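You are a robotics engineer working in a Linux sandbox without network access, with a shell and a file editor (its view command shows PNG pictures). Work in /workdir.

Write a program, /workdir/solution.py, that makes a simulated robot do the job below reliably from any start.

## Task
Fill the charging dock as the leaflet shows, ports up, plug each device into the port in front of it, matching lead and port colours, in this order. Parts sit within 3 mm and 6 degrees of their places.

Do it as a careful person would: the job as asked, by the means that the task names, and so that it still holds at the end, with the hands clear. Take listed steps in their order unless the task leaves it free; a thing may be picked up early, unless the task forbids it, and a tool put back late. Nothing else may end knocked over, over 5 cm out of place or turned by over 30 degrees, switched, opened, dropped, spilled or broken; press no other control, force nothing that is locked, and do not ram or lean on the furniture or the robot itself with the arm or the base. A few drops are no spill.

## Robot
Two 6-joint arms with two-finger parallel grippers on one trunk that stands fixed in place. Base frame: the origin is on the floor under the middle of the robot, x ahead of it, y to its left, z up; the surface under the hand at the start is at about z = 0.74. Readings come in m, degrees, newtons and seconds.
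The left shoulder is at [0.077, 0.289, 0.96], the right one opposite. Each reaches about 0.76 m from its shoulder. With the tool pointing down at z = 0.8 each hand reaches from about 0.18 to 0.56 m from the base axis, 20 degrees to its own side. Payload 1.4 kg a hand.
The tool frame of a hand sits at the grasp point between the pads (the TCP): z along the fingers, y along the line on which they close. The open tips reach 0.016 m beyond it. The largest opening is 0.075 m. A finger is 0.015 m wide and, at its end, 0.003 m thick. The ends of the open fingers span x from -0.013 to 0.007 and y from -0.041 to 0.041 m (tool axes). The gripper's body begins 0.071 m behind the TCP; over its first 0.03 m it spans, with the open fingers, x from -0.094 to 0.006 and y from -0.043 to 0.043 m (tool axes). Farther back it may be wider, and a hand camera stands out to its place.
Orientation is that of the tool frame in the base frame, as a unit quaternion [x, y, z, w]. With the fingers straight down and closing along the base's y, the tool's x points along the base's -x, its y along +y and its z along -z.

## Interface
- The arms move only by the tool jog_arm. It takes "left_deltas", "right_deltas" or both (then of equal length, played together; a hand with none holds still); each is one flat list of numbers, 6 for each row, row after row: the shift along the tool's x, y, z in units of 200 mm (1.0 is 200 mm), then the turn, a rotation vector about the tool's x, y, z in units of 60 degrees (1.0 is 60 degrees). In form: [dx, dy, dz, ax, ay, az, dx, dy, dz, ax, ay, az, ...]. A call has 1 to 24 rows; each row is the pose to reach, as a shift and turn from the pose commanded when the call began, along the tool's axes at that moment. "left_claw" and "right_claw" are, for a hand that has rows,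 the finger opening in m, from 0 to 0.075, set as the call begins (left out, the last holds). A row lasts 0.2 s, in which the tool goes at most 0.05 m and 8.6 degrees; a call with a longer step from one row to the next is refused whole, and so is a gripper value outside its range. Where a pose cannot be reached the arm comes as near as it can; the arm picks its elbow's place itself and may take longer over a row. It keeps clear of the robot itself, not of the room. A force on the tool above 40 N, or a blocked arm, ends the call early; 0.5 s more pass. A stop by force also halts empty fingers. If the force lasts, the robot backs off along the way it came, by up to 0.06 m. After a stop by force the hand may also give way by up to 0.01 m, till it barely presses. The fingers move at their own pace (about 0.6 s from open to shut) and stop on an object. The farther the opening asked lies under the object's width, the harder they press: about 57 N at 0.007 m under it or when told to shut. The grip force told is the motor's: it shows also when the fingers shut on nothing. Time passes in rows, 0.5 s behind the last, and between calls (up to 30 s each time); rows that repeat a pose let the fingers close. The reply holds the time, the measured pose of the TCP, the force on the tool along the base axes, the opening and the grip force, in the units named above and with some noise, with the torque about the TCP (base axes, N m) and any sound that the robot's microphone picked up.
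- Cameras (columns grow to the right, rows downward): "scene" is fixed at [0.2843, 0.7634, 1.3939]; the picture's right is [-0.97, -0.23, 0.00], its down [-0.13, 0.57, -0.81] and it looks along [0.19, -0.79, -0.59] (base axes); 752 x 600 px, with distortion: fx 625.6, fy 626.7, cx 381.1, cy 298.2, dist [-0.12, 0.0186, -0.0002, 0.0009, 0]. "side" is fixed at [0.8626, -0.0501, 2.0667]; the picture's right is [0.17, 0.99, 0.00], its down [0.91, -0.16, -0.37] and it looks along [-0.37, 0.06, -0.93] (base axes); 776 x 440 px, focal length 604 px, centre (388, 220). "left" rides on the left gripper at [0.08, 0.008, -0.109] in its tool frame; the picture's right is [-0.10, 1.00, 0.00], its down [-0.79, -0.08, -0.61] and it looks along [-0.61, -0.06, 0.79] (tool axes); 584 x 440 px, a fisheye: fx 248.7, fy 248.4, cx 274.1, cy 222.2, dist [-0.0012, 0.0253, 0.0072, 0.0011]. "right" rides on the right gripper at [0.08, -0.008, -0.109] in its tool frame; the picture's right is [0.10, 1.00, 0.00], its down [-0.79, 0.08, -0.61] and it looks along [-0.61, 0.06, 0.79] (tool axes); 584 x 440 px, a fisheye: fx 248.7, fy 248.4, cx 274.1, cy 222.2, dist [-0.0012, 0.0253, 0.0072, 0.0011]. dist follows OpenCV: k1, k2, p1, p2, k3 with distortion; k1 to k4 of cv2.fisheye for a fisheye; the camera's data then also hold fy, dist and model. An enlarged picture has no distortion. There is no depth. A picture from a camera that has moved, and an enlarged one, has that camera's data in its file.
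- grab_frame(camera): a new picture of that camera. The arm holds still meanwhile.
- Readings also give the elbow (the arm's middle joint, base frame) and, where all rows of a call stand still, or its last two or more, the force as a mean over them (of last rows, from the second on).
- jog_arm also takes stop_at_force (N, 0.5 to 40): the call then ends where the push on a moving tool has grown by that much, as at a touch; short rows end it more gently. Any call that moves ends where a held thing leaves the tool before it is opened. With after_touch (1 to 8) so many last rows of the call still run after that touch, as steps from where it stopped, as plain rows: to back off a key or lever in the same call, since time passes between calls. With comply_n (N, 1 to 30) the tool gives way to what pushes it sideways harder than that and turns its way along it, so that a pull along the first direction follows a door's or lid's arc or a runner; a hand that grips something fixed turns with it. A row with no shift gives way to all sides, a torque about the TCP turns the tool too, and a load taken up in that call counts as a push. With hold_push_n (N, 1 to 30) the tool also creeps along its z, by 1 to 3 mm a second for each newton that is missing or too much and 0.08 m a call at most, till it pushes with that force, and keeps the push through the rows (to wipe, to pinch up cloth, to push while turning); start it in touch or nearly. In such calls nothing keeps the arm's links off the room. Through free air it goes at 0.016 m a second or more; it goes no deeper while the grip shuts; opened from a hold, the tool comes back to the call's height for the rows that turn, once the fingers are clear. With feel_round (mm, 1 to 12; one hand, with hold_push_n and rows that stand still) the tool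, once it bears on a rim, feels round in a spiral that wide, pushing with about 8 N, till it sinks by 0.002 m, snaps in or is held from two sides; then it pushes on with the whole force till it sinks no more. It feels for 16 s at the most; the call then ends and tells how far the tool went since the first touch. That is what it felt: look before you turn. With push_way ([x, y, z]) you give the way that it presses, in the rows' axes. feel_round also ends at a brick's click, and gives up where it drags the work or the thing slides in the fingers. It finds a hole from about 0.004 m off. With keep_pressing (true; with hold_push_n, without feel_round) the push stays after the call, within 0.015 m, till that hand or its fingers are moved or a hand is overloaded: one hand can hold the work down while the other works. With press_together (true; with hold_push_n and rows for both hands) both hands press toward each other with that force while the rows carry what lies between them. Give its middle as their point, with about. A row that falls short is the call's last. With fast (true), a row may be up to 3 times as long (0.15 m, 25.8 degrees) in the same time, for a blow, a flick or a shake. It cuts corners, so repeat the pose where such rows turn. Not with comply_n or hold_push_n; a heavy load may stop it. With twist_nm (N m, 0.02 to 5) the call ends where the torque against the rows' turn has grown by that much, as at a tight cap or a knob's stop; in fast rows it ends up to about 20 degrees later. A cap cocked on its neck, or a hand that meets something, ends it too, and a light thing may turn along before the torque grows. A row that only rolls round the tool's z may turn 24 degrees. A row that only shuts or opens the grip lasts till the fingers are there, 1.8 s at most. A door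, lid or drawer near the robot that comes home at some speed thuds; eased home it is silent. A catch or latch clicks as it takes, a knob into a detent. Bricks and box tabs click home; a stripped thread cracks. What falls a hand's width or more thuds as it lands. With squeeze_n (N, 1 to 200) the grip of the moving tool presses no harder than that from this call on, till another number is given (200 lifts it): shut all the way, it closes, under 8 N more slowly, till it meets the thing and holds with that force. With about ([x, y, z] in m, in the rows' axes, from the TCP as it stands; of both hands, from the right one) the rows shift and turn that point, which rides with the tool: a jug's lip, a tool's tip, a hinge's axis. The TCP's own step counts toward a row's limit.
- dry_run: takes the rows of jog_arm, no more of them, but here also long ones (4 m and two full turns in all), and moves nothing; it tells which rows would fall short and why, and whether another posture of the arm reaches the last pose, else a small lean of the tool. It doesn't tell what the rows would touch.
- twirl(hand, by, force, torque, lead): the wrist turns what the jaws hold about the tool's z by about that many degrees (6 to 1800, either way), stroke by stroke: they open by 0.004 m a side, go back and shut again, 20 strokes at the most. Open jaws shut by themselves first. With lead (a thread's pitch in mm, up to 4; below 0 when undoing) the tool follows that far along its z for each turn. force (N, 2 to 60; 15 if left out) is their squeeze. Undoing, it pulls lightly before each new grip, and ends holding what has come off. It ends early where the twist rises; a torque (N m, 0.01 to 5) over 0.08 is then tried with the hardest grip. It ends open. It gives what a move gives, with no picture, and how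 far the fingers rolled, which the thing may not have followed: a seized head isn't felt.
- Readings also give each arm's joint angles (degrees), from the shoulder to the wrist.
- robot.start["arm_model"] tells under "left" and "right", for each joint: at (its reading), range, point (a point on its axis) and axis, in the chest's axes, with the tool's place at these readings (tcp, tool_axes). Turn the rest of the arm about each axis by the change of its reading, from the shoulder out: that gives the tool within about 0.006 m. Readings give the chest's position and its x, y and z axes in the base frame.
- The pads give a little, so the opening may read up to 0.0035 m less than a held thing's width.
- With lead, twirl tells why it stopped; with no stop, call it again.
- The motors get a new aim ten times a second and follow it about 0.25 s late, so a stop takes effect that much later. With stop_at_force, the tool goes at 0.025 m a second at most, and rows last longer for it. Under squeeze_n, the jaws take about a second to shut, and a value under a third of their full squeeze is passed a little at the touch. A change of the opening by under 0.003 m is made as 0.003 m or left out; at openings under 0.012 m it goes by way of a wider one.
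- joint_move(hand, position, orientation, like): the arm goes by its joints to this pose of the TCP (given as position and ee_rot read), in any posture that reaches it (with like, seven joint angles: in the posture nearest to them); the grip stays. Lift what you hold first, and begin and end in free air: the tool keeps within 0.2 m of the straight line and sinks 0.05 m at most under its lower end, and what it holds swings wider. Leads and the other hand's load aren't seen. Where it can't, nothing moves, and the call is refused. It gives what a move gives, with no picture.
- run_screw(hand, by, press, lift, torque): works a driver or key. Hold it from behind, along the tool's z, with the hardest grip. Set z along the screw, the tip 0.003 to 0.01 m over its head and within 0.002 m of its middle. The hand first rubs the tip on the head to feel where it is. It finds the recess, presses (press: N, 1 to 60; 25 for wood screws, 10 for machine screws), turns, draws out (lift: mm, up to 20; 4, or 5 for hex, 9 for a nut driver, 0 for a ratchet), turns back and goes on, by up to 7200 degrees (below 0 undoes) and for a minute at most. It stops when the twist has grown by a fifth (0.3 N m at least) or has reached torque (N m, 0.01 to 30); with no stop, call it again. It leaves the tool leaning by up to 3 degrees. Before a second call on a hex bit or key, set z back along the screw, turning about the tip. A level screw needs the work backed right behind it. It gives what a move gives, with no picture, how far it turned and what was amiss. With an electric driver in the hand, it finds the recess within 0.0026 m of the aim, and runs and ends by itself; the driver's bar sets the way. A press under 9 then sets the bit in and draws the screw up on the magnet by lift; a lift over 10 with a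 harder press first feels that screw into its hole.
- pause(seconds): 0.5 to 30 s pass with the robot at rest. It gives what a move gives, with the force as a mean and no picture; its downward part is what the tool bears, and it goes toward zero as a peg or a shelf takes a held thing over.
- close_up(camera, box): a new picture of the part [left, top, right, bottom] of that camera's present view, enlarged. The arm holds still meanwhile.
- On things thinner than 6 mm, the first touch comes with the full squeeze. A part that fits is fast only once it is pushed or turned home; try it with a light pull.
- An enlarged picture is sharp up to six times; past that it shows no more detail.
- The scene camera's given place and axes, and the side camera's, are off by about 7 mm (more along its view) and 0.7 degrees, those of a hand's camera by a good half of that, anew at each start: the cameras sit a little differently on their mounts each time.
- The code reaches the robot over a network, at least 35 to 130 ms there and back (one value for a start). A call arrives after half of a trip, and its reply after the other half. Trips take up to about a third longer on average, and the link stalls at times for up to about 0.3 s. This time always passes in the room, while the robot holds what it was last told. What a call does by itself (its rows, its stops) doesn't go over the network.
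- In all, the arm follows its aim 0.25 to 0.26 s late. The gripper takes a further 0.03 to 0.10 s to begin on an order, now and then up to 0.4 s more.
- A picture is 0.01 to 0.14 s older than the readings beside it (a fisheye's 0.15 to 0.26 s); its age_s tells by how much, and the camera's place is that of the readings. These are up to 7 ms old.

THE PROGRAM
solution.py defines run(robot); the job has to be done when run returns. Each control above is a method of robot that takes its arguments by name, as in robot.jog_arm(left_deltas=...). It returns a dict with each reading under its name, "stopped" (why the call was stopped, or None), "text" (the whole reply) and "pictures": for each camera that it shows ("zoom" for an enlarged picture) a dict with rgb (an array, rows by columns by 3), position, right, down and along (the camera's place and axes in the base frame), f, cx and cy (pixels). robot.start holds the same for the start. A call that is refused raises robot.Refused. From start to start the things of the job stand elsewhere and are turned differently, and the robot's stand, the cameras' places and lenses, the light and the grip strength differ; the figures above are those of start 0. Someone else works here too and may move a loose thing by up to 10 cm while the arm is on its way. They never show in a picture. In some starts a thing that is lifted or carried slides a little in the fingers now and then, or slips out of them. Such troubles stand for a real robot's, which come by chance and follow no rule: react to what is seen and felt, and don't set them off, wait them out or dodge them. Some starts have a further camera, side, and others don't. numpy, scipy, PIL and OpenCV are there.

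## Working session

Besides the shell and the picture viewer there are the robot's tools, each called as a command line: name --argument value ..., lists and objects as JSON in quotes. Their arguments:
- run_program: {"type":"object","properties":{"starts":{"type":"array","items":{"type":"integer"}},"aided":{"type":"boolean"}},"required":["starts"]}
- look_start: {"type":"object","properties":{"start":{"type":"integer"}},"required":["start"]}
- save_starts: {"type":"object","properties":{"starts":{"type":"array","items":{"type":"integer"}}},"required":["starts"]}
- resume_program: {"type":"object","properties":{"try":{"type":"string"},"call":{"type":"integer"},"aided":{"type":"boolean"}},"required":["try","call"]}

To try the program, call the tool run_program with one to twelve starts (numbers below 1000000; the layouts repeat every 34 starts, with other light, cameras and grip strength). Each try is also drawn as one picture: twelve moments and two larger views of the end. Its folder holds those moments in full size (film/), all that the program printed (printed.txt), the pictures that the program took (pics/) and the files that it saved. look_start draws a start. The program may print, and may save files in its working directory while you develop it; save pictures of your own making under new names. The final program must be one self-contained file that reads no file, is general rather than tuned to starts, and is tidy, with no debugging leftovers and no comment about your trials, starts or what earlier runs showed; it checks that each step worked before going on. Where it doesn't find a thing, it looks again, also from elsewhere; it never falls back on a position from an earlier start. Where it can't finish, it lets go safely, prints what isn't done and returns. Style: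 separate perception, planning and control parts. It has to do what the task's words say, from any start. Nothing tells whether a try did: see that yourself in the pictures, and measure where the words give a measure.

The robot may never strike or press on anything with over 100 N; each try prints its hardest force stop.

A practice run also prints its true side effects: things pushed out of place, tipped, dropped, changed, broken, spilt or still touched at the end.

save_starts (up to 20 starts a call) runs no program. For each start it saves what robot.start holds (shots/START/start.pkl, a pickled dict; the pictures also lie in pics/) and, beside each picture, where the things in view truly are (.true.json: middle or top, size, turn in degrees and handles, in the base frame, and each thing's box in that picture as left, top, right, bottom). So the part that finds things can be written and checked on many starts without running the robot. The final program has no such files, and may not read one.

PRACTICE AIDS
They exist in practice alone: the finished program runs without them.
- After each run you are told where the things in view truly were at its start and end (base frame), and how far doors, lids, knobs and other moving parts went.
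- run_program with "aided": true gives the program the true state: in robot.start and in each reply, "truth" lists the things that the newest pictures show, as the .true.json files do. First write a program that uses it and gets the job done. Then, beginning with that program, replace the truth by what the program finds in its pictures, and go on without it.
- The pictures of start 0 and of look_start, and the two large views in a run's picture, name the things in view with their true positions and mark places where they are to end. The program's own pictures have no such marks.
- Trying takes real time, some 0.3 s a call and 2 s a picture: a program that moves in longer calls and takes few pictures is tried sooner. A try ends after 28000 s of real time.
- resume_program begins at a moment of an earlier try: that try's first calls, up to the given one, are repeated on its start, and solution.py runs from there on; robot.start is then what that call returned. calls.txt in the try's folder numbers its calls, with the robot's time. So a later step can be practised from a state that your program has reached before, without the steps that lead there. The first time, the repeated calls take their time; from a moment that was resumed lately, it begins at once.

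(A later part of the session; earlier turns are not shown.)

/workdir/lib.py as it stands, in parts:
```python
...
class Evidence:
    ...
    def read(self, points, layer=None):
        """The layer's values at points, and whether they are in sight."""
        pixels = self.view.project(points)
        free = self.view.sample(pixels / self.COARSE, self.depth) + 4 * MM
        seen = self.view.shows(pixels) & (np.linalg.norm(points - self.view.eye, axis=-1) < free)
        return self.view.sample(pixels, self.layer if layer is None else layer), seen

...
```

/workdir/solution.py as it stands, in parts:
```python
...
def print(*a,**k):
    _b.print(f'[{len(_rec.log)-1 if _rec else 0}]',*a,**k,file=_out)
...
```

```bash
cd /workdir && python3 clean.py && python3 -c "
import ast,importlib.util
s=importlib.util.spec_from_file_location('sol','/workdir/solution.py'); m=importlib.util.module_from_spec(s)
import sys; sys.modules['sol']=m; s.loader.exec_module(m); print('import ok', m.run)
" && grep -n "#" solution.py | grep -v "^[0-9]*:# [=A-Z]" ; sed -n 3205,3260p solution.py; rm -rf src_058; cp -r src src_058; cp solution.py solution_058.py
```

```text
undefined set()
3347 lines; longest 146
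import ok <function run at 0x7effe55e5120>
185:# y toward the red port, z up.
        fence = [DIVIDER.solid(slot.frame) for slot in scene.slots]
        for device, pocket in zip(scene.devices, scene.pockets):
            if not device.depth and np.isinf(self.cheapest([device], [pocket], Itinerary.best_grip, 50, scene.devices, fence)[0]):
                self.deliver([device], aside_places(scene, device, [scene.dock[:3, 3], scene.rack.middle]))

    def fill_dock(self):
        scene = self.scene
        if not scene.within(scene.slots):
            self.fetch_early()
        for index in reversed(range(len(scene.slots))):
            self.deliver([part for part in scene.dividers if part.place not in scene.slots[index + 1:]], [scene.slots[index]])
        for pocket, device in zip(scene.pockets[::-1], scene.devices[::-1]):
            self.deliver([device], [pocket])

    def rearrange(self, lead):
        """Lays a lead down before the dock, or at least draws it closer or frees its plugs. Tells whether there was a way to."""
        points, yaws = self.eyes.find_cord(lead)
        for arm in self.arms[::-1] if len(points) else ():
            for tug in tugs(self.scene, lead, arm.planner, points, yaws):
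                self.hands.tug(arm, lead, *tug)
                return True
            for stroke in rakes(self.scene, lead, arm.planner, points, yaws):
                self.hands.rake(arm, lead, stroke)
                return True
        return self.draw_out(lead) if lead.wide.snapped else self.part_plugs(lead)

    def part_plugs(self, lead):
        """Makes room for a finger between a lead's plugs. Tells whether there is the need and a way."""
        for arm in self.arms[::-1]:
            for stroke in partings(self.scene, lead, arm.planner):
                self.hands.rake(arm, lead, stroke, PARTING_OPENING)
                return True
        return False

    def draw_out(self, lead):
        """Frees a narrow plug that can't be found or got at, by lifting the whole lead by its wide one. Tells whether there is a way."""
        cost, hand, grip, play, _ = self.cheapest([lead.wide], [lead.port], Itinerary.best_grip, 50)
        if np.isfinite(cost) and self.hands.seize(self.arms[hand], lead.wide, grip, play):
            self.hands.unplug()
            for tool in hoisting(lead, self.planners[hand], self.arms[hand].tool):
                self.arms[hand].travel(tool, self.scene.obstacles(), pace=0.4)
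        return np.isfinite(cost)

    def straighten(self, plug):
        """Stands a device upright that the cord on its plug has tipped in its pocket."""
        for nudges_left in (3, 2, 1, 0):
            lean, way = self.eyes.lean_of(plug), cage(self.scene, plug, self.planners)
            if np.linalg.norm(lean) < 4.8 * MM:
                return
            if way is None or not nudges_left:
                break
            self.hands.nudge(self.arms[way[0]], plug, way[1], -unit(lean))
        print(f"The {plug.place.host.shape.name} still leans in its pocket.")

    def locate(self, lead):
        """Finds a lead's lost plugs. One that stands in its port, or is nowhere else to be seen, may be home already."""
```

```bash
cd /workdir && grep -l "BUG" runs/0[345]*/out.txt
```

```text
(no output)
```

run_program --starts '[130,131,132,133,134,135,136,137,138,139,140,141]'

```text
start 130: the program ran to its end; ended at 2950 s after 1475 calls; force stops 0; side effects: none; picture: runs/058_start130/film.png
truly, at the start (base frame, m): dock divider middle [0.431, 0.242, 0.775], turned -85.0 degrees; dock divider middle [0.435, 0.206, 0.775], turned -85.0 degrees; dock divider middle [0.438, 0.17, 0.775], turned -85.0 degrees; dock divider middle [0.441, 0.134, 0.775], turned -85.0 degrees; dock divider middle [0.445, 0.098, 0.775], turned -85.0 degrees; small phone middle [0.448, 0.063, 0.807], turned -85.0 degrees; big battery pack middle [0.635, -0.023, 0.792], turned -164.0 degrees; slim battery pack middle [0.565, 0.109, 0.786], turned 21.0 degrees; pocket speaker middle [0.561, 0.257, 0.78], turned -28.0 degrees; short red lead middle [0.411, -0.364, 0.742]; wide red plug middle [0.425, -0.264, 0.744], turned -19.0 degrees; narrow red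 plug middle [0.461, -0.277, 0.744], turned -19.0 degrees; short white lead middle [0.765, -0.38, 0.742]; wide white plug middle [0.724, -0.287, 0.744], turned 13.0 degrees; narrow white plug middle [0.761, -0.28, 0.744], turned 13.0 degrees; short blue lead middle [0.576, -0.403, 0.742]
truly, at the end (base frame, m): dock divider middle [0.552, -0.044, 0.79], turned -90.0 degrees; dock divider middle [0.552, -0.101, 0.79], turned -90.0 degrees; dock divider middle [0.552, -0.157, 0.79], turned -90.0 degrees; dock divider middle [0.552, -0.212, 0.79], turned -90.0 degrees; dock divider middle [0.552, 0.012, 0.79], turned -90.0 degrees; small phone middle [0.553, -0.016, 0.816], turned -89.0 degrees; big battery pack middle [0.552, -0.071, 0.806], turned -90.0 degrees; slim battery pack middle [0.552, -0.129, 0.8], turned 91.0 degrees; pocket speaker middle [0.552, -0.185, 0.794], turned 90.0 degrees; short red lead middle [0.567, -0.004, 0.861]; wide red plug middle [0.482, -0.016, 0.785], turned 90.0 degrees; narrow red plug middle [0.553, -0.016, 0.888], turned 91.0 degrees; short white lead middle [0.547, -0.086, 0.868]; wide white plug middle [0.482, -0.072, 0.785], turned 89.0 degrees; narrow white plug middle [0.552, -0.071, 0.868], turned -91.0 degrees; short blue lead middle [0.525, -0.083, 0.861]
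The dock is filled and every device is plugged in.

start 131: the program ran to its end; ended at 1905 s after 975 calls; force stops 0; side effects: none; picture: runs/058_start131/film.png
truly, at the start (base frame, m): dock divider middle [0.45, 0.291, 0.775], turned -93.0 degrees; dock divider middle [0.448, 0.255, 0.775], turned -93.0 degrees; dock divider middle [0.447, 0.219, 0.775], turned -93.0 degrees; dock divider middle [0.445, 0.183, 0.775], turned -93.0 degrees; dock divider middle [0.443, 0.148, 0.775], turned -93.0 degrees; small phone middle [0.441, 0.112, 0.807], turned -93.0 degrees; big battery pack middle [0.309, -0.041, 0.792], turned 179.0 degrees; slim battery pack middle [0.562, -0.104, 0.786], turned 157.0 degrees; pocket speaker middle [0.528, 0.189, 0.78], turned 21.0 degrees; short red lead middle [0.398, -0.386, 0.742]; wide red plug middle [0.352, -0.296, 0.744], turned 16.0 degrees; narrow red plug middle [0.389, -0.286, 0.744], turned 16.0 degrees; short white lead middle [0.669, -0.324, 0.742]; wide white plug middle [0.622, -0.234, 0.744], turned 17.0 degrees; narrow white plug middle [0.658, -0.224, 0.744], turned 17.0 degrees; short blue lead middle [0.552, -0.352, 0.746]
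truly, at the end (base frame, m): dock divider middle [0.502, -0.044, 0.79], turned -90.0 degrees; dock divider middle [0.502, -0.1, 0.79], turned -90.0 degrees; dock divider middle [0.502, -0.156, 0.79], turned -90.0 degrees; dock divider middle [0.502, -0.213, 0.79], turned -90.0 degrees; dock divider middle [0.502, 0.013, 0.79], turned -90.0 degrees; small phone middle [0.502, -0.014, 0.816], turned -90.0 degrees; big battery pack middle [0.502, -0.072, 0.806], turned 89.0 degrees; slim battery pack middle [0.502, -0.128, 0.8], turned 90.0 degrees; pocket speaker middle [0.502, -0.184, 0.794], turned -90.0 degrees; short red lead middle [0.475, -0.035, 0.858]; wide red plug middle [0.432, -0.016, 0.785], turned -90.0 degrees; narrow red plug middle [0.502, -0.013, 0.888], turned -89.0 degrees; short white lead middle [0.48, -0.029, 0.874]; wide white plug middle [0.432, -0.072, 0.785], turned 90.0 degrees; narrow white plug middle [0.502, -0.072, 0.868], turned 90.0 degrees; short blue lead middle [0.469, -0.084, 0.869]
The dock is filled and every device is plugged in.

start 132: the program ran to its end; ended at 2175 s after 1095 calls; force stops 0; side effects: none; picture: runs/058_start132/film.png
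truly, at the start (base frame, m): dock divider middle [0.459, 0.394, 0.775], turned -88.0 degrees; dock divider middle [0.46, 0.358, 0.775], turned -88.0 degrees; dock divider middle [0.461, 0.322, 0.775], turned -88.0 degrees; dock divider middle [0.462, 0.286, 0.775], turned -88.0 degrees; dock divider middle [0.464, 0.25, 0.775], turned -88.0 degrees; small phone middle [0.465, 0.214, 0.807], turned -88.0 degrees; big battery pack middle [0.36, 0.116, 0.792], turned 42.0 degrees; slim battery pack middle [0.56, 0.412, 0.786], turned 171.0 degrees; pocket speaker middle [0.611, 0.358, 0.78], turned -28.0 degrees; short red lead middle [0.364, -0.235, 0.742]; wide red plug middle [0.3, -0.156, 0.744], turned 28.0 degrees; narrow red plug middle [0.334, -0.139, 0.744], turned 28.0 degrees; short white lead middle [0.622, -0.28, 0.742]; wide white plug middle [0.657, -0.184, 0.744], turned -30.0 degrees; narrow white plug middle [0.689, -0.205, 0.744], turned -31.0 degrees; short blue lead middle [0.436, -0.302, 0.742]
truly, at the end (base frame, m): dock divider middle [0.502, -0.112, 0.79], turned -90.0 degrees; dock divider middle [0.502, -0.055, 0.79], turned -90.0 degrees; dock divider middle [0.502, 0.0, 0.79], turned -90.0 degrees; dock divider middle [0.502, 0.056, 0.79], turned -90.0 degrees; dock divider middle [0.502, 0.112, 0.79], turned -91.0 degrees; small phone middle [0.502, 0.085, 0.816], turned -90.0 degrees; big battery pack middle [0.502, 0.028, 0.806], turned 90.0 degrees; slim battery pack middle [0.501, -0.027, 0.8], turned 90.0 degrees; pocket speaker middle [0.502, -0.084, 0.794], turned -90.0 degrees; short red lead middle [0.493, 0.116, 0.872]; wide red plug middle [0.432, 0.084, 0.785], turned 90.0 degrees; narrow red plug middle [0.502,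 0.084, 0.888], turned 91.0 degrees; short white lead middle [0.445, 0.014, 0.84]; wide white plug middle [0.432, 0.028, 0.785], turned -92.0 degrees; narrow white plug middle [0.502, 0.028, 0.868], turned 91.0 degrees; short blue lead middle [0.45, 0.012, 0.856]
The dock is filled and every device is plugged in.

start 133: the program ran to its end; ended at 2533 s after 1338 calls; force stops 0; side effects: none; picture: runs/058_start133/film.png
truly, at the start (base frame, m): dock divider middle [0.432, 0.251, 0.775], turned -84.0 degrees; dock divider middle [0.435, 0.216, 0.775], turned -84.0 degrees; dock divider middle [0.439, 0.18, 0.775], turned -84.0 degrees; dock divider middle [0.442, 0.144, 0.775], turned -84.0 degrees; dock divider middle [0.446, 0.108, 0.775], turned -84.0 degrees; small phone middle [0.449, 0.072, 0.807], turned -84.0 degrees; big battery pack middle [0.249, -0.036, 0.792], turned 8.0 degrees; slim battery pack middle [0.348, -0.175, 0.786], turned 93.0 degrees; pocket speaker middle [0.553, 0.143, 0.78], turned -173.0 degrees; short red lead middle [0.309, -0.398, 0.742]; wide red plug middle [0.331, -0.299, 0.744], turned -23.0 degrees; narrow red plug middle [0.365, -0.316, 0.744], turned -24.0 degrees; short white lead middle [0.693, -0.384, 0.742]; wide white plug middle [0.727, -0.289, 0.744], turned -30.0 degrees; narrow white plug middle [0.759, -0.309, 0.744], turned -30.0 degrees; short blue lead middle [0.509, -0.485, 0.742]
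truly, at the end (base frame, m): dock divider middle [0.502, -0.149, 0.79], turned -90.0 degrees; dock divider middle [0.502, -0.093, 0.79], turned -90.0 degrees; dock divider middle [0.502, -0.206, 0.79], turned -90.0 degrees; dock divider middle [0.502, -0.263, 0.79], turned -90.0 degrees; dock divider middle [0.502, -0.038, 0.79], turned -90.0 degrees; small phone middle [0.502, -0.066, 0.816], turned -90.0 degrees; big battery pack middle [0.502, -0.122, 0.806], turned -90.0 degrees; slim battery pack middle [0.501, -0.179, 0.8], turned 90.0 degrees; pocket speaker middle [0.502, -0.234, 0.794], turned 89.0 degrees; short red lead middle [0.513, -0.051, 0.864]; wide red plug middle [0.432, -0.066, 0.785], turned 89.0 degrees; narrow red plug middle [0.502, -0.066, 0.888], turned 91.0 degrees; short white lead middle [0.47, -0.074, 0.866]; wide white plug middle [0.432, -0.122, 0.785], turned 90.0 degrees; narrow white plug middle [0.502, -0.122, 0.868], turned 90.0 degrees; short blue lead middle [0.463, -0.164, 0.848]
The dock is filled and every device is plugged in.

start 134: the program ran to its end; ended at 2373 s after 1155 calls; force stops 0; side effects: none; picture: runs/058_start134/film.png
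truly, at the start (base frame, m): dock divider middle [0.529, 0.271, 0.775], turned -90.0 degrees; dock divider middle [0.529, 0.235, 0.775], turned -90.0 degrees; dock divider middle [0.529, 0.199, 0.775], turned -90.0 degrees; dock divider middle [0.528, 0.163, 0.775], turned -90.0 degrees; dock divider middle [0.528, 0.127, 0.775], turned -90.0 degrees; small phone middle [0.528, 0.091, 0.807], turned -90.0 degrees; big battery pack middle [0.588, 0.021, 0.792], turned 84.0 degrees; slim battery pack middle [0.592, -0.082, 0.786], turned 135.0 degrees; pocket speaker middle [0.373, 0.043, 0.78], turned -57.0 degrees; short red lead middle [0.411, -0.319, 0.742]; wide red plug middle [0.353, -0.236, 0.744], turned 24.0 degrees; narrow red plug middle [0.388, -0.221, 0.744], turned 24.0 degrees; short white lead middle [0.705, -0.364, 0.742]; wide white plug middle [0.704, -0.262, 0.744], turned -10.0 degrees; narrow white plug middle [0.741, -0.27, 0.744], turned -10.0 degrees; short blue lead middle [0.552, -0.352, 0.742]
truly, at the end (base frame, m): dock divider middle [0.502, -0.212, 0.79], turned -89.0 degrees; dock divider middle [0.502, -0.156, 0.79], turned -90.0 degrees; dock divider middle [0.502, -0.044, 0.79], turned -90.0 degrees; dock divider middle [0.502, -0.101, 0.79], turned -90.0 degrees; dock divider middle [0.502, 0.012, 0.79], turned -91.0 degrees; small phone middle [0.502, -0.014, 0.816], turned -90.0 degrees; big battery pack middle [0.502, -0.072, 0.806], turned 90.0 degrees; slim battery pack middle [0.501, -0.128, 0.8], turned 91.0 degrees; pocket speaker middle [0.502, -0.184, 0.794], turned -90.0 degrees; short red lead middle [0.48, 0.034, 0.855]; wide red plug middle [0.432, -0.016, 0.785], turned -92.0 degrees; narrow red plug middle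 [0.502, -0.01, 0.888], turned 90.0 degrees; short white lead middle [0.475, -0.036, 0.871]; wide white plug middle [0.432, -0.072, 0.785], turned 89.0 degrees; narrow white plug middle [0.502, -0.072, 0.868], turned 91.0 degrees; short blue lead middle [0.475, -0.111, 0.826]
The phone still leans in its pocket.
The dock is filled and every device is plugged in.

start 135: the program ran to its end; ended at 1831 s after 946 calls; force stops 0; side effects: none; picture: runs/058_start135/film.png
truly, at the start (base frame, m): dock divider middle [0.492, 0.371, 0.775], turned -88.0 degrees; dock divider middle [0.493, 0.335, 0.775], turned -88.0 degrees; dock divider middle [0.495, 0.299, 0.775], turned -88.0 degrees; dock divider middle [0.496, 0.263, 0.775], turned -88.0 degrees; dock divider middle [0.498, 0.227, 0.775], turned -88.0 degrees; small phone middle [0.499, 0.191, 0.807], turned -88.0 degrees; big battery pack middle [0.582, 0.129, 0.792], turned -109.0 degrees; slim battery pack middle [0.331, 0.306, 0.786], turned 102.0 degrees; pocket speaker middle [0.587, 0.343, 0.78], turned -116.0 degrees; short red lead middle [0.272, -0.172, 0.742]; wide red plug middle [0.306, -0.076, 0.744], turned -30.0 degrees; narrow red plug middle [0.338, -0.096, 0.744], turned -30.0 degrees; short white lead middle [0.609, -0.222, 0.742]; wide white plug middle [0.539, -0.148, 0.744], turned 32.0 degrees; narrow white plug middle [0.572, -0.128, 0.744], turned 32.0 degrees; short blue lead middle [0.467, -0.357, 0.742]
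truly, at the end (base frame, m): dock divider middle [0.502, -0.112, 0.79], turned -90.0 degrees; dock divider middle [0.502, 0.056, 0.79], turned -90.0 degrees; dock divider middle [0.502, 0.0, 0.79], turned -90.0 degrees; dock divider middle [0.502, -0.056, 0.79], turned -90.0 degrees; dock divider middle [0.502, 0.112, 0.79], turned -90.0 degrees; small phone middle [0.501, 0.085, 0.816], turned -90.0 degrees; big battery pack middle [0.502, 0.028, 0.806], turned -90.0 degrees; slim battery pack middle [0.503, -0.028, 0.8], turned 90.0 degrees; pocket speaker middle [0.502, -0.084, 0.794], turned -90.0 degrees; short red lead middle [0.503, 0.11, 0.857]; wide red plug middle [0.432, 0.084, 0.785], turned 90.0 degrees; narrow red plug middle [0.502, 0.085, 0.888], turned 90.0 degrees; short white lead middle [0.483, 0.055, 0.874]; wide white plug middle [0.432, 0.028, 0.785], turned 90.0 degrees; narrow white plug middle [0.502, 0.027, 0.868], turned 90.0 degrees; short blue lead middle [0.516, -0.037, 0.856]
The dock is filled and every device is plugged in.

start 136: the program ran to its end; ended at 2497 s after 1246 calls; force stops 1, the hardest at 40 N; side effects: none; picture: runs/058_start136/film.png
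truly, at the start (base frame, m): dock divider middle [0.389, 0.297, 0.775], turned -97.0 degrees; dock divider middle [0.384, 0.261, 0.775], turned -97.0 degrees; dock divider middle [0.38, 0.225, 0.775], turned -97.0 degrees; dock divider middle [0.376, 0.19, 0.775], turned -97.0 degrees; dock divider middle [0.372, 0.154, 0.775], turned -97.0 degrees; small phone middle [0.368, 0.118, 0.807], turned -97.0 degrees; big battery pack middle [0.487, 0.314, 0.792], turned 104.0 degrees; slim battery pack middle [0.602, 0.2, 0.786], turned -121.0 degrees; pocket speaker middle [0.57, 0.378, 0.78], turned 93.0 degrees; short red lead middle [0.239, -0.275, 0.742]; wide red plug middle [0.268, -0.177, 0.744], turned -24.0 degrees; narrow red plug middle [0.282, -0.19, 0.744], turned -16.0 degrees; short white lead middle [0.605, -0.23, 0.742]; wide white plug middle [0.583, -0.131, 0.744], turned 2.0 degrees; narrow white plug middle [0.621, -0.131, 0.744], turned 2.0 degrees; short blue lead middle [0.341, -0.258, 0.742]
truly, at the end (base frame, m): dock divider middle [0.502, -0.049, 0.79], turned -90.0 degrees; dock divider middle [0.502, 0.006, 0.79], turned -90.0 degrees; dock divider middle [0.502, -0.106, 0.79], turned -90.0 degrees; dock divider middle [0.502, -0.162, 0.79], turned -90.0 degrees; dock divider middle [0.502, 0.062, 0.79], turned -90.0 degrees; small phone middle [0.502, 0.036, 0.816], turned -90.0 degrees; big battery pack middle [0.502, -0.022, 0.806], turned 90.0 degrees; slim battery pack middle [0.502, -0.078, 0.8], turned -91.0 degrees; pocket speaker middle [0.502, -0.134, 0.794], turned -89.0 degrees; short red lead middle [0.482, 0.065, 0.856]; wide red plug middle [0.432, 0.034, 0.785], turned -91.0 degrees; narrow red plug middle [0.502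, 0.038, 0.888], turned 89.0 degrees; short white lead middle [0.481, 0.013, 0.878]; wide white plug middle [0.432, -0.022, 0.785], turned 90.0 degrees; narrow white plug middle [0.503, -0.022, 0.868], turned 91.0 degrees; short blue lead middle [0.504, -0.076, 0.836]
The dock is filled and every device is plugged in.

start 137: the program ran to its end; ended at 1999 s after 1033 calls; force stops 1, the hardest at 40 N; side effects: none; picture: runs/058_start137/film.png
truly, at the start (base frame, m): dock divider middle [0.443, 0.4, 0.775], turned -94.0 degrees; dock divider middle [0.44, 0.364, 0.775], turned -94.0 degrees; dock divider middle [0.438, 0.328, 0.775], turned -94.0 degrees; dock divider middle [0.436, 0.292, 0.775], turned -94.0 degrees; dock divider middle [0.433, 0.256, 0.775], turned -94.0 degrees; small phone middle [0.431, 0.22, 0.807], turned -94.0 degrees; big battery pack middle [0.583, 0.325, 0.792], turned 57.0 degrees; slim battery pack middle [0.564, -0.087, 0.786], turned 11.0 degrees; pocket speaker middle [0.407, 0.153, 0.78], turned -155.0 degrees; short red lead middle [0.326, -0.214, 0.742]; wide red plug middle [0.353, -0.116, 0.744], turned -26.0 degrees; narrow red plug middle [0.386, -0.134, 0.744], turned -26.0 degrees; short white lead middle [0.621, -0.258, 0.742]; wide white plug middle [0.66, -0.164, 0.744], turned -33.0 degrees; narrow white plug middle [0.691, -0.186, 0.744], turned -34.0 degrees; short blue lead middle [0.542, -0.244, 0.746]
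truly, at the end (base frame, m): dock divider middle [0.502, -0.111, 0.79], turned -90.0 degrees; dock divider middle [0.502, -0.056, 0.79], turned -90.0 degrees; dock divider middle [0.502, 0.001, 0.79], turned -90.0 degrees; dock divider middle [0.502, 0.057, 0.79], turned -90.0 degrees; dock divider middle [0.502, 0.112, 0.79], turned -89.0 degrees; small phone middle [0.501, 0.085, 0.816], turned -90.0 degrees; big battery pack middle [0.503, 0.028, 0.806], turned 90.0 degrees; slim battery pack middle [0.502, -0.029, 0.8], turned 90.0 degrees; pocket speaker middle [0.502, -0.084, 0.794], turned 92.0 degrees; short red lead middle [0.492, 0.12, 0.859]; wide red plug middle [0.432, 0.084, 0.785], turned 90.0 degrees; narrow red plug middle [0.501, 0.085, 0.888], turned 92.0 degrees; short white lead middle [0.479, 0.062, 0.877]; wide white plug middle [0.432, 0.028, 0.785], turned 90.0 degrees; narrow white plug middle [0.503, 0.028, 0.868], turned 91.0 degrees; short blue lead middle [0.474, 0.012, 0.847]
The dock is filled and every device is plugged in.

start 138: the program ran to its end; ended at 2355 s after 1129 calls; force stops 0; side effects: none; picture: runs/058_start138/film.png
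truly, at the start (base frame, m): dock divider middle [0.486, 0.382, 0.775], turned -80.0 degrees; dock divider middle [0.492, 0.347, 0.775], turned -80.0 degrees; dock divider middle [0.498, 0.311, 0.775], turned -80.0 degrees; dock divider middle [0.505, 0.276, 0.775], turned -80.0 degrees; dock divider middle [0.511, 0.24, 0.775], turned -80.0 degrees; small phone middle [0.517, 0.205, 0.807], turned -80.0 degrees; big battery pack middle [0.331, 0.143, 0.792], turned -44.0 degrees; slim battery pack middle [0.357, 0.226, 0.786], turned 11.0 degrees; pocket speaker middle [0.619, 0.077, 0.78], turned -170.0 degrees; short red lead middle [0.286, -0.195, 0.742]; wide red plug middle [0.319, -0.099, 0.744], turned -30.0 degrees; narrow red plug middle [0.352, -0.119, 0.744], turned -30.0 degrees; short white lead middle [0.636, -0.247, 0.743]; wide white plug middle [0.643, -0.144, 0.744], turned -11.0 degrees; narrow white plug middle [0.669, -0.155, 0.744], turned -9.0 degrees; short blue lead middle [0.453, -0.293, 0.742]
truly, at the end (base frame, m): dock divider middle [0.502, 0.0, 0.79], turned -91.0 degrees; dock divider middle [0.502, -0.056, 0.79], turned -90.0 degrees; dock divider middle [0.502, -0.111, 0.79], turned -90.0 degrees; dock divider middle [0.502, 0.056, 0.79], turned -90.0 degrees; dock divider middle [0.502, 0.112, 0.79], turned -91.0 degrees; small phone middle [0.501, 0.084, 0.816], turned -90.0 degrees; big battery pack middle [0.503, 0.027, 0.806], turned -90.0 degrees; slim battery pack middle [0.502, -0.028, 0.8], turned 89.0 degrees; pocket speaker middle [0.502, -0.084, 0.794], turned 90.0 degrees; short red lead middle [0.5, 0.112, 0.869]; wide red plug middle [0.432, 0.084, 0.785], turned 90.0 degrees; narrow red plug middle [0.501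, 0.084, 0.888], turned 90.0 degrees; short white lead middle [0.479, -0.006, 0.854]; wide white plug middle [0.432, 0.028, 0.785], turned -89.0 degrees; narrow white plug middle [0.503, 0.027, 0.868], turned 90.0 degrees; short blue lead middle [0.517, -0.043, 0.851]
The dock is filled and every device is plugged in.

start 139: the program ran to its end; ended at 2060 s after 1051 calls; force stops 0; side effects: none; picture: runs/058_start139/film.png
truly, at the start (base frame, m): dock divider middle [0.42, 0.309, 0.775], turned -117.0 degrees; dock divider middle [0.403, 0.277, 0.775], turned -117.0 degrees; dock divider middle [0.386, 0.245, 0.775], turned -117.0 degrees; dock divider middle [0.37, 0.213, 0.775], turned -117.0 degrees; dock divider middle [0.353, 0.181, 0.775], turned -117.0 degrees; small phone middle [0.337, 0.149, 0.807], turned -117.0 degrees; big battery pack middle [0.37, -0.038, 0.792], turned -174.0 degrees; slim battery pack middle [0.572, -0.081, 0.786], turned -11.0 degrees; pocket speaker middle [0.502, 0.188, 0.78], turned -85.0 degrees; short red lead middle [0.236, -0.288, 0.742]; wide red plug middle [0.273, -0.194, 0.744], turned -33.0 degrees; narrow red plug middle [0.304, -0.215, 0.744], turned -33.0 degrees; short white lead middle [0.584, -0.283, 0.742]; wide white plug middle [0.555, -0.187, 0.744], turned -25.0 degrees; narrow white plug middle [0.589, -0.204, 0.744], turned -25.0 degrees; short blue lead middle [0.443, -0.35, 0.742]
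truly, at the end (base frame, m): dock divider middle [0.502, -0.161, 0.79], turned -90.0 degrees; dock divider middle [0.502, -0.105, 0.79], turned -90.0 degrees; dock divider middle [0.502, -0.05, 0.79], turned -90.0 degrees; dock divider middle [0.502, 0.006, 0.79], turned -90.0 degrees; dock divider middle [0.502, 0.061, 0.79], turned -90.0 degrees; small phone middle [0.501, 0.035, 0.816], turned -90.0 degrees; big battery pack middle [0.503, -0.022, 0.806], turned 90.0 degrees; slim battery pack middle [0.503, -0.078, 0.8], turned -90.0 degrees; pocket speaker middle [0.501, -0.135, 0.794], turned 90.0 degrees; short red lead middle [0.51, 0.06, 0.86]; wide red plug middle [0.432, 0.034, 0.785], turned -90.0 degrees; narrow red plug middle [0.502, 0.036, 0.888], turned 91.0 degrees; short white lead middle [0.445, -0.017, 0.894]; wide white plug middle [0.432, -0.022, 0.785], turned -91.0 degrees; narrow white plug middle [0.503, -0.022, 0.868], turned 91.0 degrees; short blue lead middle [0.476, -0.091, 0.834]
The dock is filled and every device is plugged in.

start 140: the program ran to its end; ended at 2709 s after 1355 calls; force stops 0; side effects: none; picture: runs/058_start140/film.png
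truly, at the start (base frame, m): dock divider middle [0.422, 0.312, 0.775], turned -85.0 degrees; dock divider middle [0.426, 0.276, 0.775], turned -85.0 degrees; dock divider middle [0.429, 0.24, 0.775], turned -85.0 degrees; dock divider middle [0.432, 0.205, 0.775], turned -85.0 degrees; dock divider middle [0.436, 0.169, 0.775], turned -85.0 degrees; small phone middle [0.439, 0.133, 0.807], turned -85.0 degrees; big battery pack middle [0.643, -0.023, 0.792], turned -135.0 degrees; slim battery pack middle [0.525, 0.055, 0.786], turned -127.0 degrees; pocket speaker middle [0.41, 0.05, 0.78], turned -70.0 degrees; short red lead middle [0.267, -0.299, 0.742]; wide red plug middle [0.277, -0.198, 0.744], turned -16.0 degrees; narrow red plug middle [0.313, -0.21, 0.744], turned -16.0 degrees; short white lead middle [0.659, -0.312, 0.742]; wide white plug middle [0.676, -0.212, 0.744], turned -21.0 degrees; narrow white plug middle [0.712, -0.226, 0.744], turned -21.0 degrees; short blue lead middle [0.573, -0.295, 0.743]
truly, at the end (base frame, m): dock divider middle [0.502, -0.043, 0.79], turned -90.0 degrees; dock divider middle [0.502, -0.099, 0.79], turned -90.0 degrees; dock divider middle [0.502, -0.155, 0.79], turned -90.0 degrees; dock divider middle [0.502, -0.213, 0.79], turned -90.0 degrees; dock divider middle [0.502, 0.012, 0.79], turned -90.0 degrees; small phone middle [0.502, -0.015, 0.816], turned -90.0 degrees; big battery pack middle [0.502, -0.072, 0.806], turned -90.0 degrees; slim battery pack middle [0.502, -0.129, 0.8], turned -90.0 degrees; pocket speaker middle [0.503, -0.185, 0.794], turned -90.0 degrees; short red lead middle [0.502, -0.024, 0.857]; wide red plug middle [0.432, -0.016, 0.785], turned -88.0 degrees; narrow red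 plug middle [0.502, -0.013, 0.888], turned 88.0 degrees; short white lead middle [0.479, -0.033, 0.873]; wide white plug middle [0.432, -0.072, 0.785], turned -89.0 degrees; narrow white plug middle [0.502, -0.072, 0.868], turned 90.0 degrees; short blue lead middle [0.472, -0.084, 0.846]
The dock is filled and every device is plugged in.

start 141: the program ran to its end; ended at 2418 s after 1218 calls; force stops 0; side effects: none; picture: runs/058_start141/film.png
truly, at the start (base frame, m): dock divider middle [0.437, 0.194, 0.775], turned -77.0 degrees; dock divider middle [0.445, 0.159, 0.775], turned -77.0 degrees; dock divider middle [0.453, 0.124, 0.775], turned -77.0 degrees; dock divider middle [0.461, 0.089, 0.775], turned -77.0 degrees; dock divider middle [0.469, 0.054, 0.775], turned -77.0 degrees; small phone middle [0.477, 0.019, 0.807], turned -77.0 degrees; big battery pack middle [0.416, -0.106, 0.792], turned 87.0 degrees; slim battery pack middle [0.534, 0.279, 0.786], turned 81.0 degrees; pocket speaker middle [0.624, -0.057, 0.78], turned -84.0 degrees; short red lead middle [0.396, -0.502, 0.742]; wide red plug middle [0.406, -0.401, 0.744], turned -17.0 degrees; narrow red plug middle [0.442, -0.413, 0.744], turned -17.0 degrees; short white lead middle [0.687, -0.535, 0.742]; wide white plug middle [0.674, -0.434, 0.744], turned -3.0 degrees; narrow white plug middle [0.712, -0.438, 0.744], turned -4.0 degrees; short blue lead middle [0.462, -0.398, 0.744]
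truly, at the end (base frame, m): dock divider middle [0.552, -0.144, 0.79], turned -90.0 degrees; dock divider middle [0.552, -0.2, 0.79], turned -90.0 degrees; dock divider middle [0.552, -0.256, 0.79], turned -90.0 degrees; dock divider middle [0.552, -0.311, 0.79], turned -90.0 degrees; dock divider middle [0.552, -0.088, 0.79], turned -90.0 degrees; small phone middle [0.552, -0.116, 0.816], turned -90.0 degrees; big battery pack middle [0.551, -0.172, 0.806], turned 90.0 degrees; slim battery pack middle [0.551, -0.228, 0.8], turned -90.0 degrees; pocket speaker middle [0.552, -0.284, 0.794], turned -90.0 degrees; short red lead middle [0.551, -0.11, 0.872]; wide red plug middle [0.482, -0.116, 0.785], turned 88.0 degrees; narrow red plug middle [0.552, -0.116, 0.888], turned -88.0 degrees; short white lead middle [0.547, -0.137, 0.876]; wide white plug middle [0.482, -0.172, 0.785], turned 90.0 degrees; narrow white plug middle [0.551, -0.172, 0.868], turned 91.0 degrees; short blue lead middle [0.557, -0.263, 0.865]
The dock is filled and every device is plugged in.
```

```bash
cd /workdir && cmp solution.py solution_058.py && echo same && cat fin.py && python3 fin.py 058; ls runs | tail -14
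```

```text
same
"""fin.py PATTERN starts...: last film frames, cropped"""
import sys,glob
from PIL import Image,ImageDraw
ds=[d for s in sys.argv[2:] for d in glob.glob(f'runs/{sys.argv[1]}_start{s}')] or sorted(glob.glob(f'runs/{sys.argv[1]}_*'))
cols=min(len(ds),4); W=Image.new('RGB',(400*cols,320*((len(ds)+cols-1)//cols)))
for k,d in enumerate(ds):
    im=Image.open(sorted(glob.glob(d+'/film/*.png'))[-1]).convert('RGB').crop((170,90,390,266)).resize((400,320),Image.LANCZOS)
    ImageDraw.Draw(im).text((4,4),d.split('start')[-1],fill=(255,255,0),font_size=20); W.paste(im,(k%cols*400,k//cols*320))
W.save('pics/a.png')
057_start127
057_start129
058_start130
058_start131
058_start132
058_start133
058_start134
058_start135
058_start136
058_start137
058_start138
058_start139
058_start140
058_start141
```

```bash
cd /workdir && for d in runs/058_start*; do echo == $d; cat $d/printed.txt | tail -12; grep -ciE "held thing|left the tool|blocked|thud" $d/calls.txt; done
```

```text
== runs/058_start130
The dock is filled and every device is plugged in.
0
== runs/058_start131
The dock is filled and every device is plugged in.
0
== runs/058_start132
The dock is filled and every device is plugged in.
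0
== runs/058_start133
The dock is filled and every device is plugged in.
0
== runs/058_start134
The phone still leans in its pocket.
The dock is filled and every device is plugged in.
0
== runs/058_start135
The dock is filled and every device is plugged in.
0
== runs/058_start136
The dock is filled and every device is plugged in.
0
== runs/058_start137
The dock is filled and every device is plugged in.
0
== runs/058_start138
The dock is filled and every device is plugged in.
0
== runs/058_start139
The dock is filled and every device is plugged in.
0
== runs/058_start140
The dock is filled and every device is plugged in.
0
== runs/058_start141
The dock is filled and every device is plugged in.
0
```

View /workdir/pics/a.png

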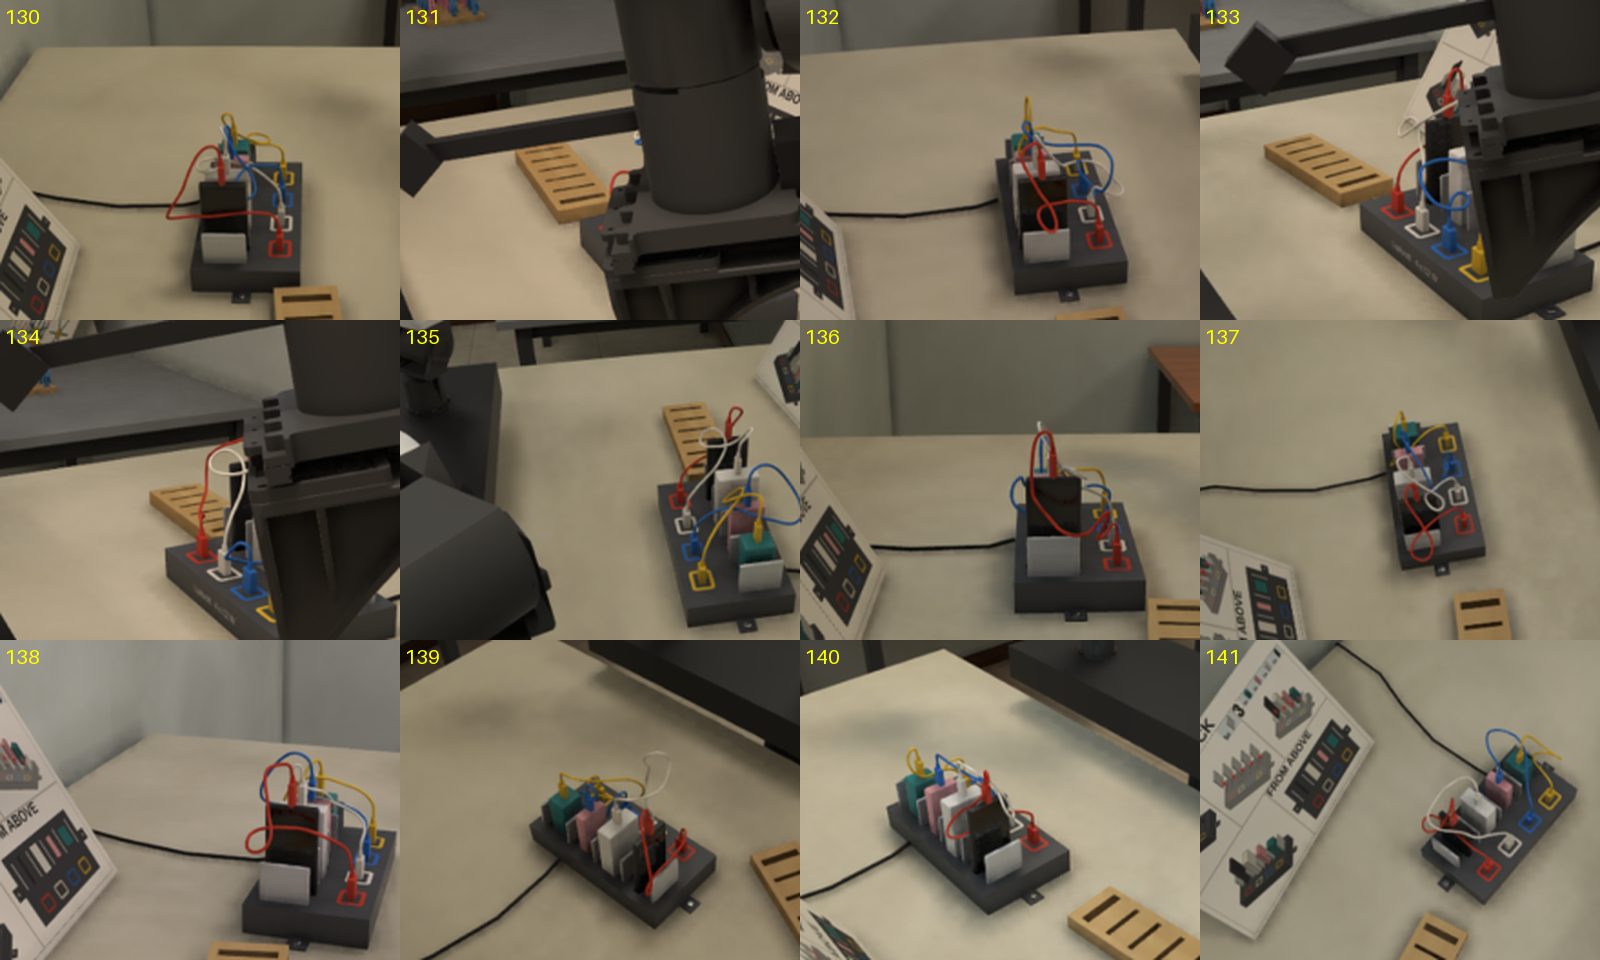

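```bash
cd /workdir && ls runs/058_start130 runs/058_start130/film; ls runs/058_start130/pics | tail -12; tail -5 runs/058_start130/calls.txt | cut -c1-400
```

```text
runs/058_start130:
calls.txt
film
film.png
pics
printed.txt
solution.py

runs/058_start130/film:
00_0s.png
01_80s.png
02_154s.png
03_298s.png
04_571s.png
05_807s.png
06_1098s.png
07_1353s.png
08_1775s.png
09_2423s.png
10_2602s.png
11_2950s.png
985_zoom.json
985_zoom.png
987_zoom.json
987_zoom.png
989_zoom.json
989_zoom.png
991_zoom.json
991_zoom.png
993_zoom.json
993_zoom.png
999_zoom.json
999_zoom.png
1471 2940.7 s jog_arm
1472 2940.8 s close_up
1473 2943.8 s jog_arm
1474 2943.9 s close_up
1475 2949.7 s jog_arm
```

```bash
cd /workdir && python3 - <<'E'
from PIL import Image,ImageDraw
import glob
print(Image.open('runs/058_start131/film.png').size)
for s in range(130,142):
    d=f'runs/058_start{s}'
    fs=sorted(glob.glob(d+'/pics/*.png'),key=lambda f:int(f.split('/')[-1].split('_')[0]))
    print(s,len(fs),[f.split('/')[-1] for f in fs[-6:]], open(d+'/calls.txt').read().splitlines()[-1])
E
```

```text
(1280, 1000)
130 330 ['1525_zoom.png', '1526_zoom.png', '1537_zoom.png', '1538_zoom.png', '1541_zoom.png', '1543_zoom.png'] 1475 2949.7 s jog_arm
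131 253 ['1017_zoom.png', '1018_zoom.png', '1030_zoom.png', '1031_zoom.png', '1034_zoom.png', '1036_zoom.png'] 975 1905.1 s jog_arm
132 291 ['1143_zoom.png', '1145_zoom.png', '1154_zoom.png', '1155_zoom.png', '1157_zoom.png', '1159_zoom.png'] 1095 2174.9 s jog_arm
133 321 ['1385_zoom.png', '1386_zoom.png', '1397_zoom.png', '1398_zoom.png', '1401_zoom.png', '1403_zoom.png'] 1338 2533.1 s jog_arm
134 306 ['1206_zoom.png', '1208_zoom.png', '1214_zoom.png', '1215_zoom.png', '1217_zoom.png', '1219_zoom.png'] 1155 2372.8 s jog_arm
135 273 ['992_zoom.png', '994_zoom.png', '1000_zoom.png', '1001_zoom.png', '1003_zoom.png', '1005_zoom.png'] 946 1830.9 s jog_arm
136 314 ['1294_zoom.png', '1295_zoom.png', '1306_zoom.png', '1307_zoom.png', '1310_zoom.png', '1312_zoom.png'] 1246 2497.1 s jog_arm
137 268 ['1076_zoom.png', '1077_zoom.png', '1090_zoom.png', '1091_zoom.png', '1095_zoom.png', '1097_zoom.png'] 1033 1999.1 s jog_arm
138 325 ['1175_zoom.png', '1176_zoom.png', '1187_zoom.png', '1188_zoom.png', '1191_zoom.png', '1193_zoom.png'] 1129 2355.4 s jog_arm
139 299 ['1090_zoom.png', '1091_zoom.png', '1105_zoom.png', '1106_zoom.png', '1110_zoom.png', '1112_zoom.png'] 1051 2059.8 s jog_arm
140 390 ['1402_zoom.png', '1403_zoom.png', '1414_zoom.png', '1415_zoom.png', '1419_zoom.png', '1421_zoom.png'] 1355 2708.9 s jog_arm
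141 294 ['1261_zoom.png', '1262_zoom.png', '1276_zoom.png', '1277_zoom.png', '1281_zoom.png', '1283_zoom.png'] 1218 2417.5 s jog_arm
```

View /workdir/runs/058_start131/film.png

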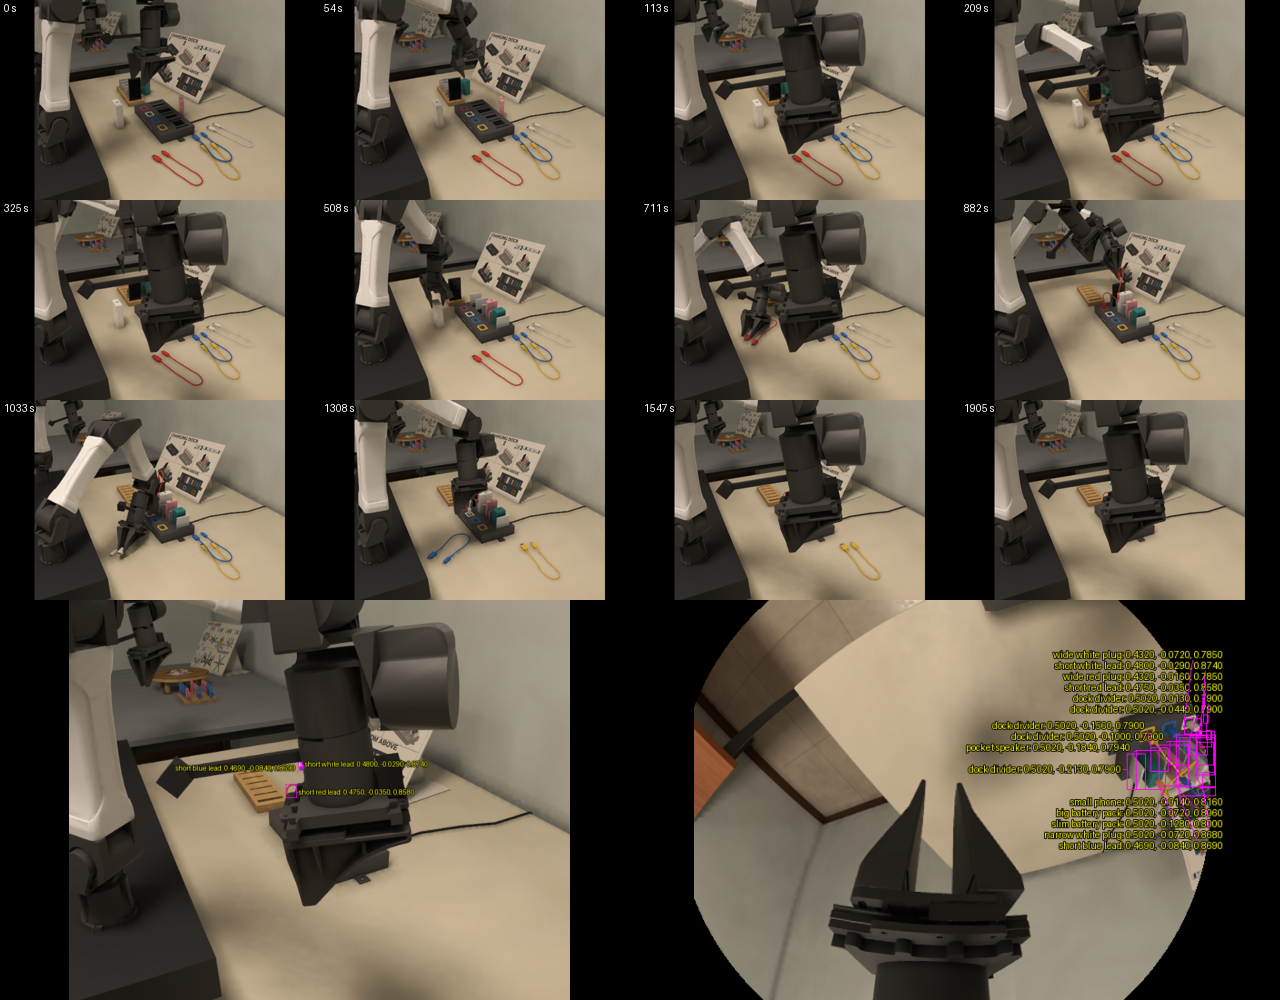

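```bash
cd /workdir && python3 - <<'E'
from PIL import Image,ImageDraw
import glob
for name,ss in (('end_a',range(130,134)),('end_b',range(134,138)),('end_c',range(138,142))):
    W=Image.new('RGB',(4*460,4*360))
    for r,s in enumerate(ss):
        d=f'runs/058_start{s}'
        fs=sorted(glob.glob(d+'/pics/*.png'),key=lambda f:int(f.split('/')[-1].split('_')[0]))[-4:]
        for c,f in enumerate(fs):
            im=Image.open(f).convert('RGB'); im.thumbnail((460,360),Image.LANCZOS)
            ImageDraw.Draw(im).text((4,4),f'{s} '+f.split('/')[-1],fill=(255,255,0),font_size=16)
            W.paste(im,(c*460,r*360))
    W.save(f'pics/{name}.png')
E
```

```text
(no output)
```

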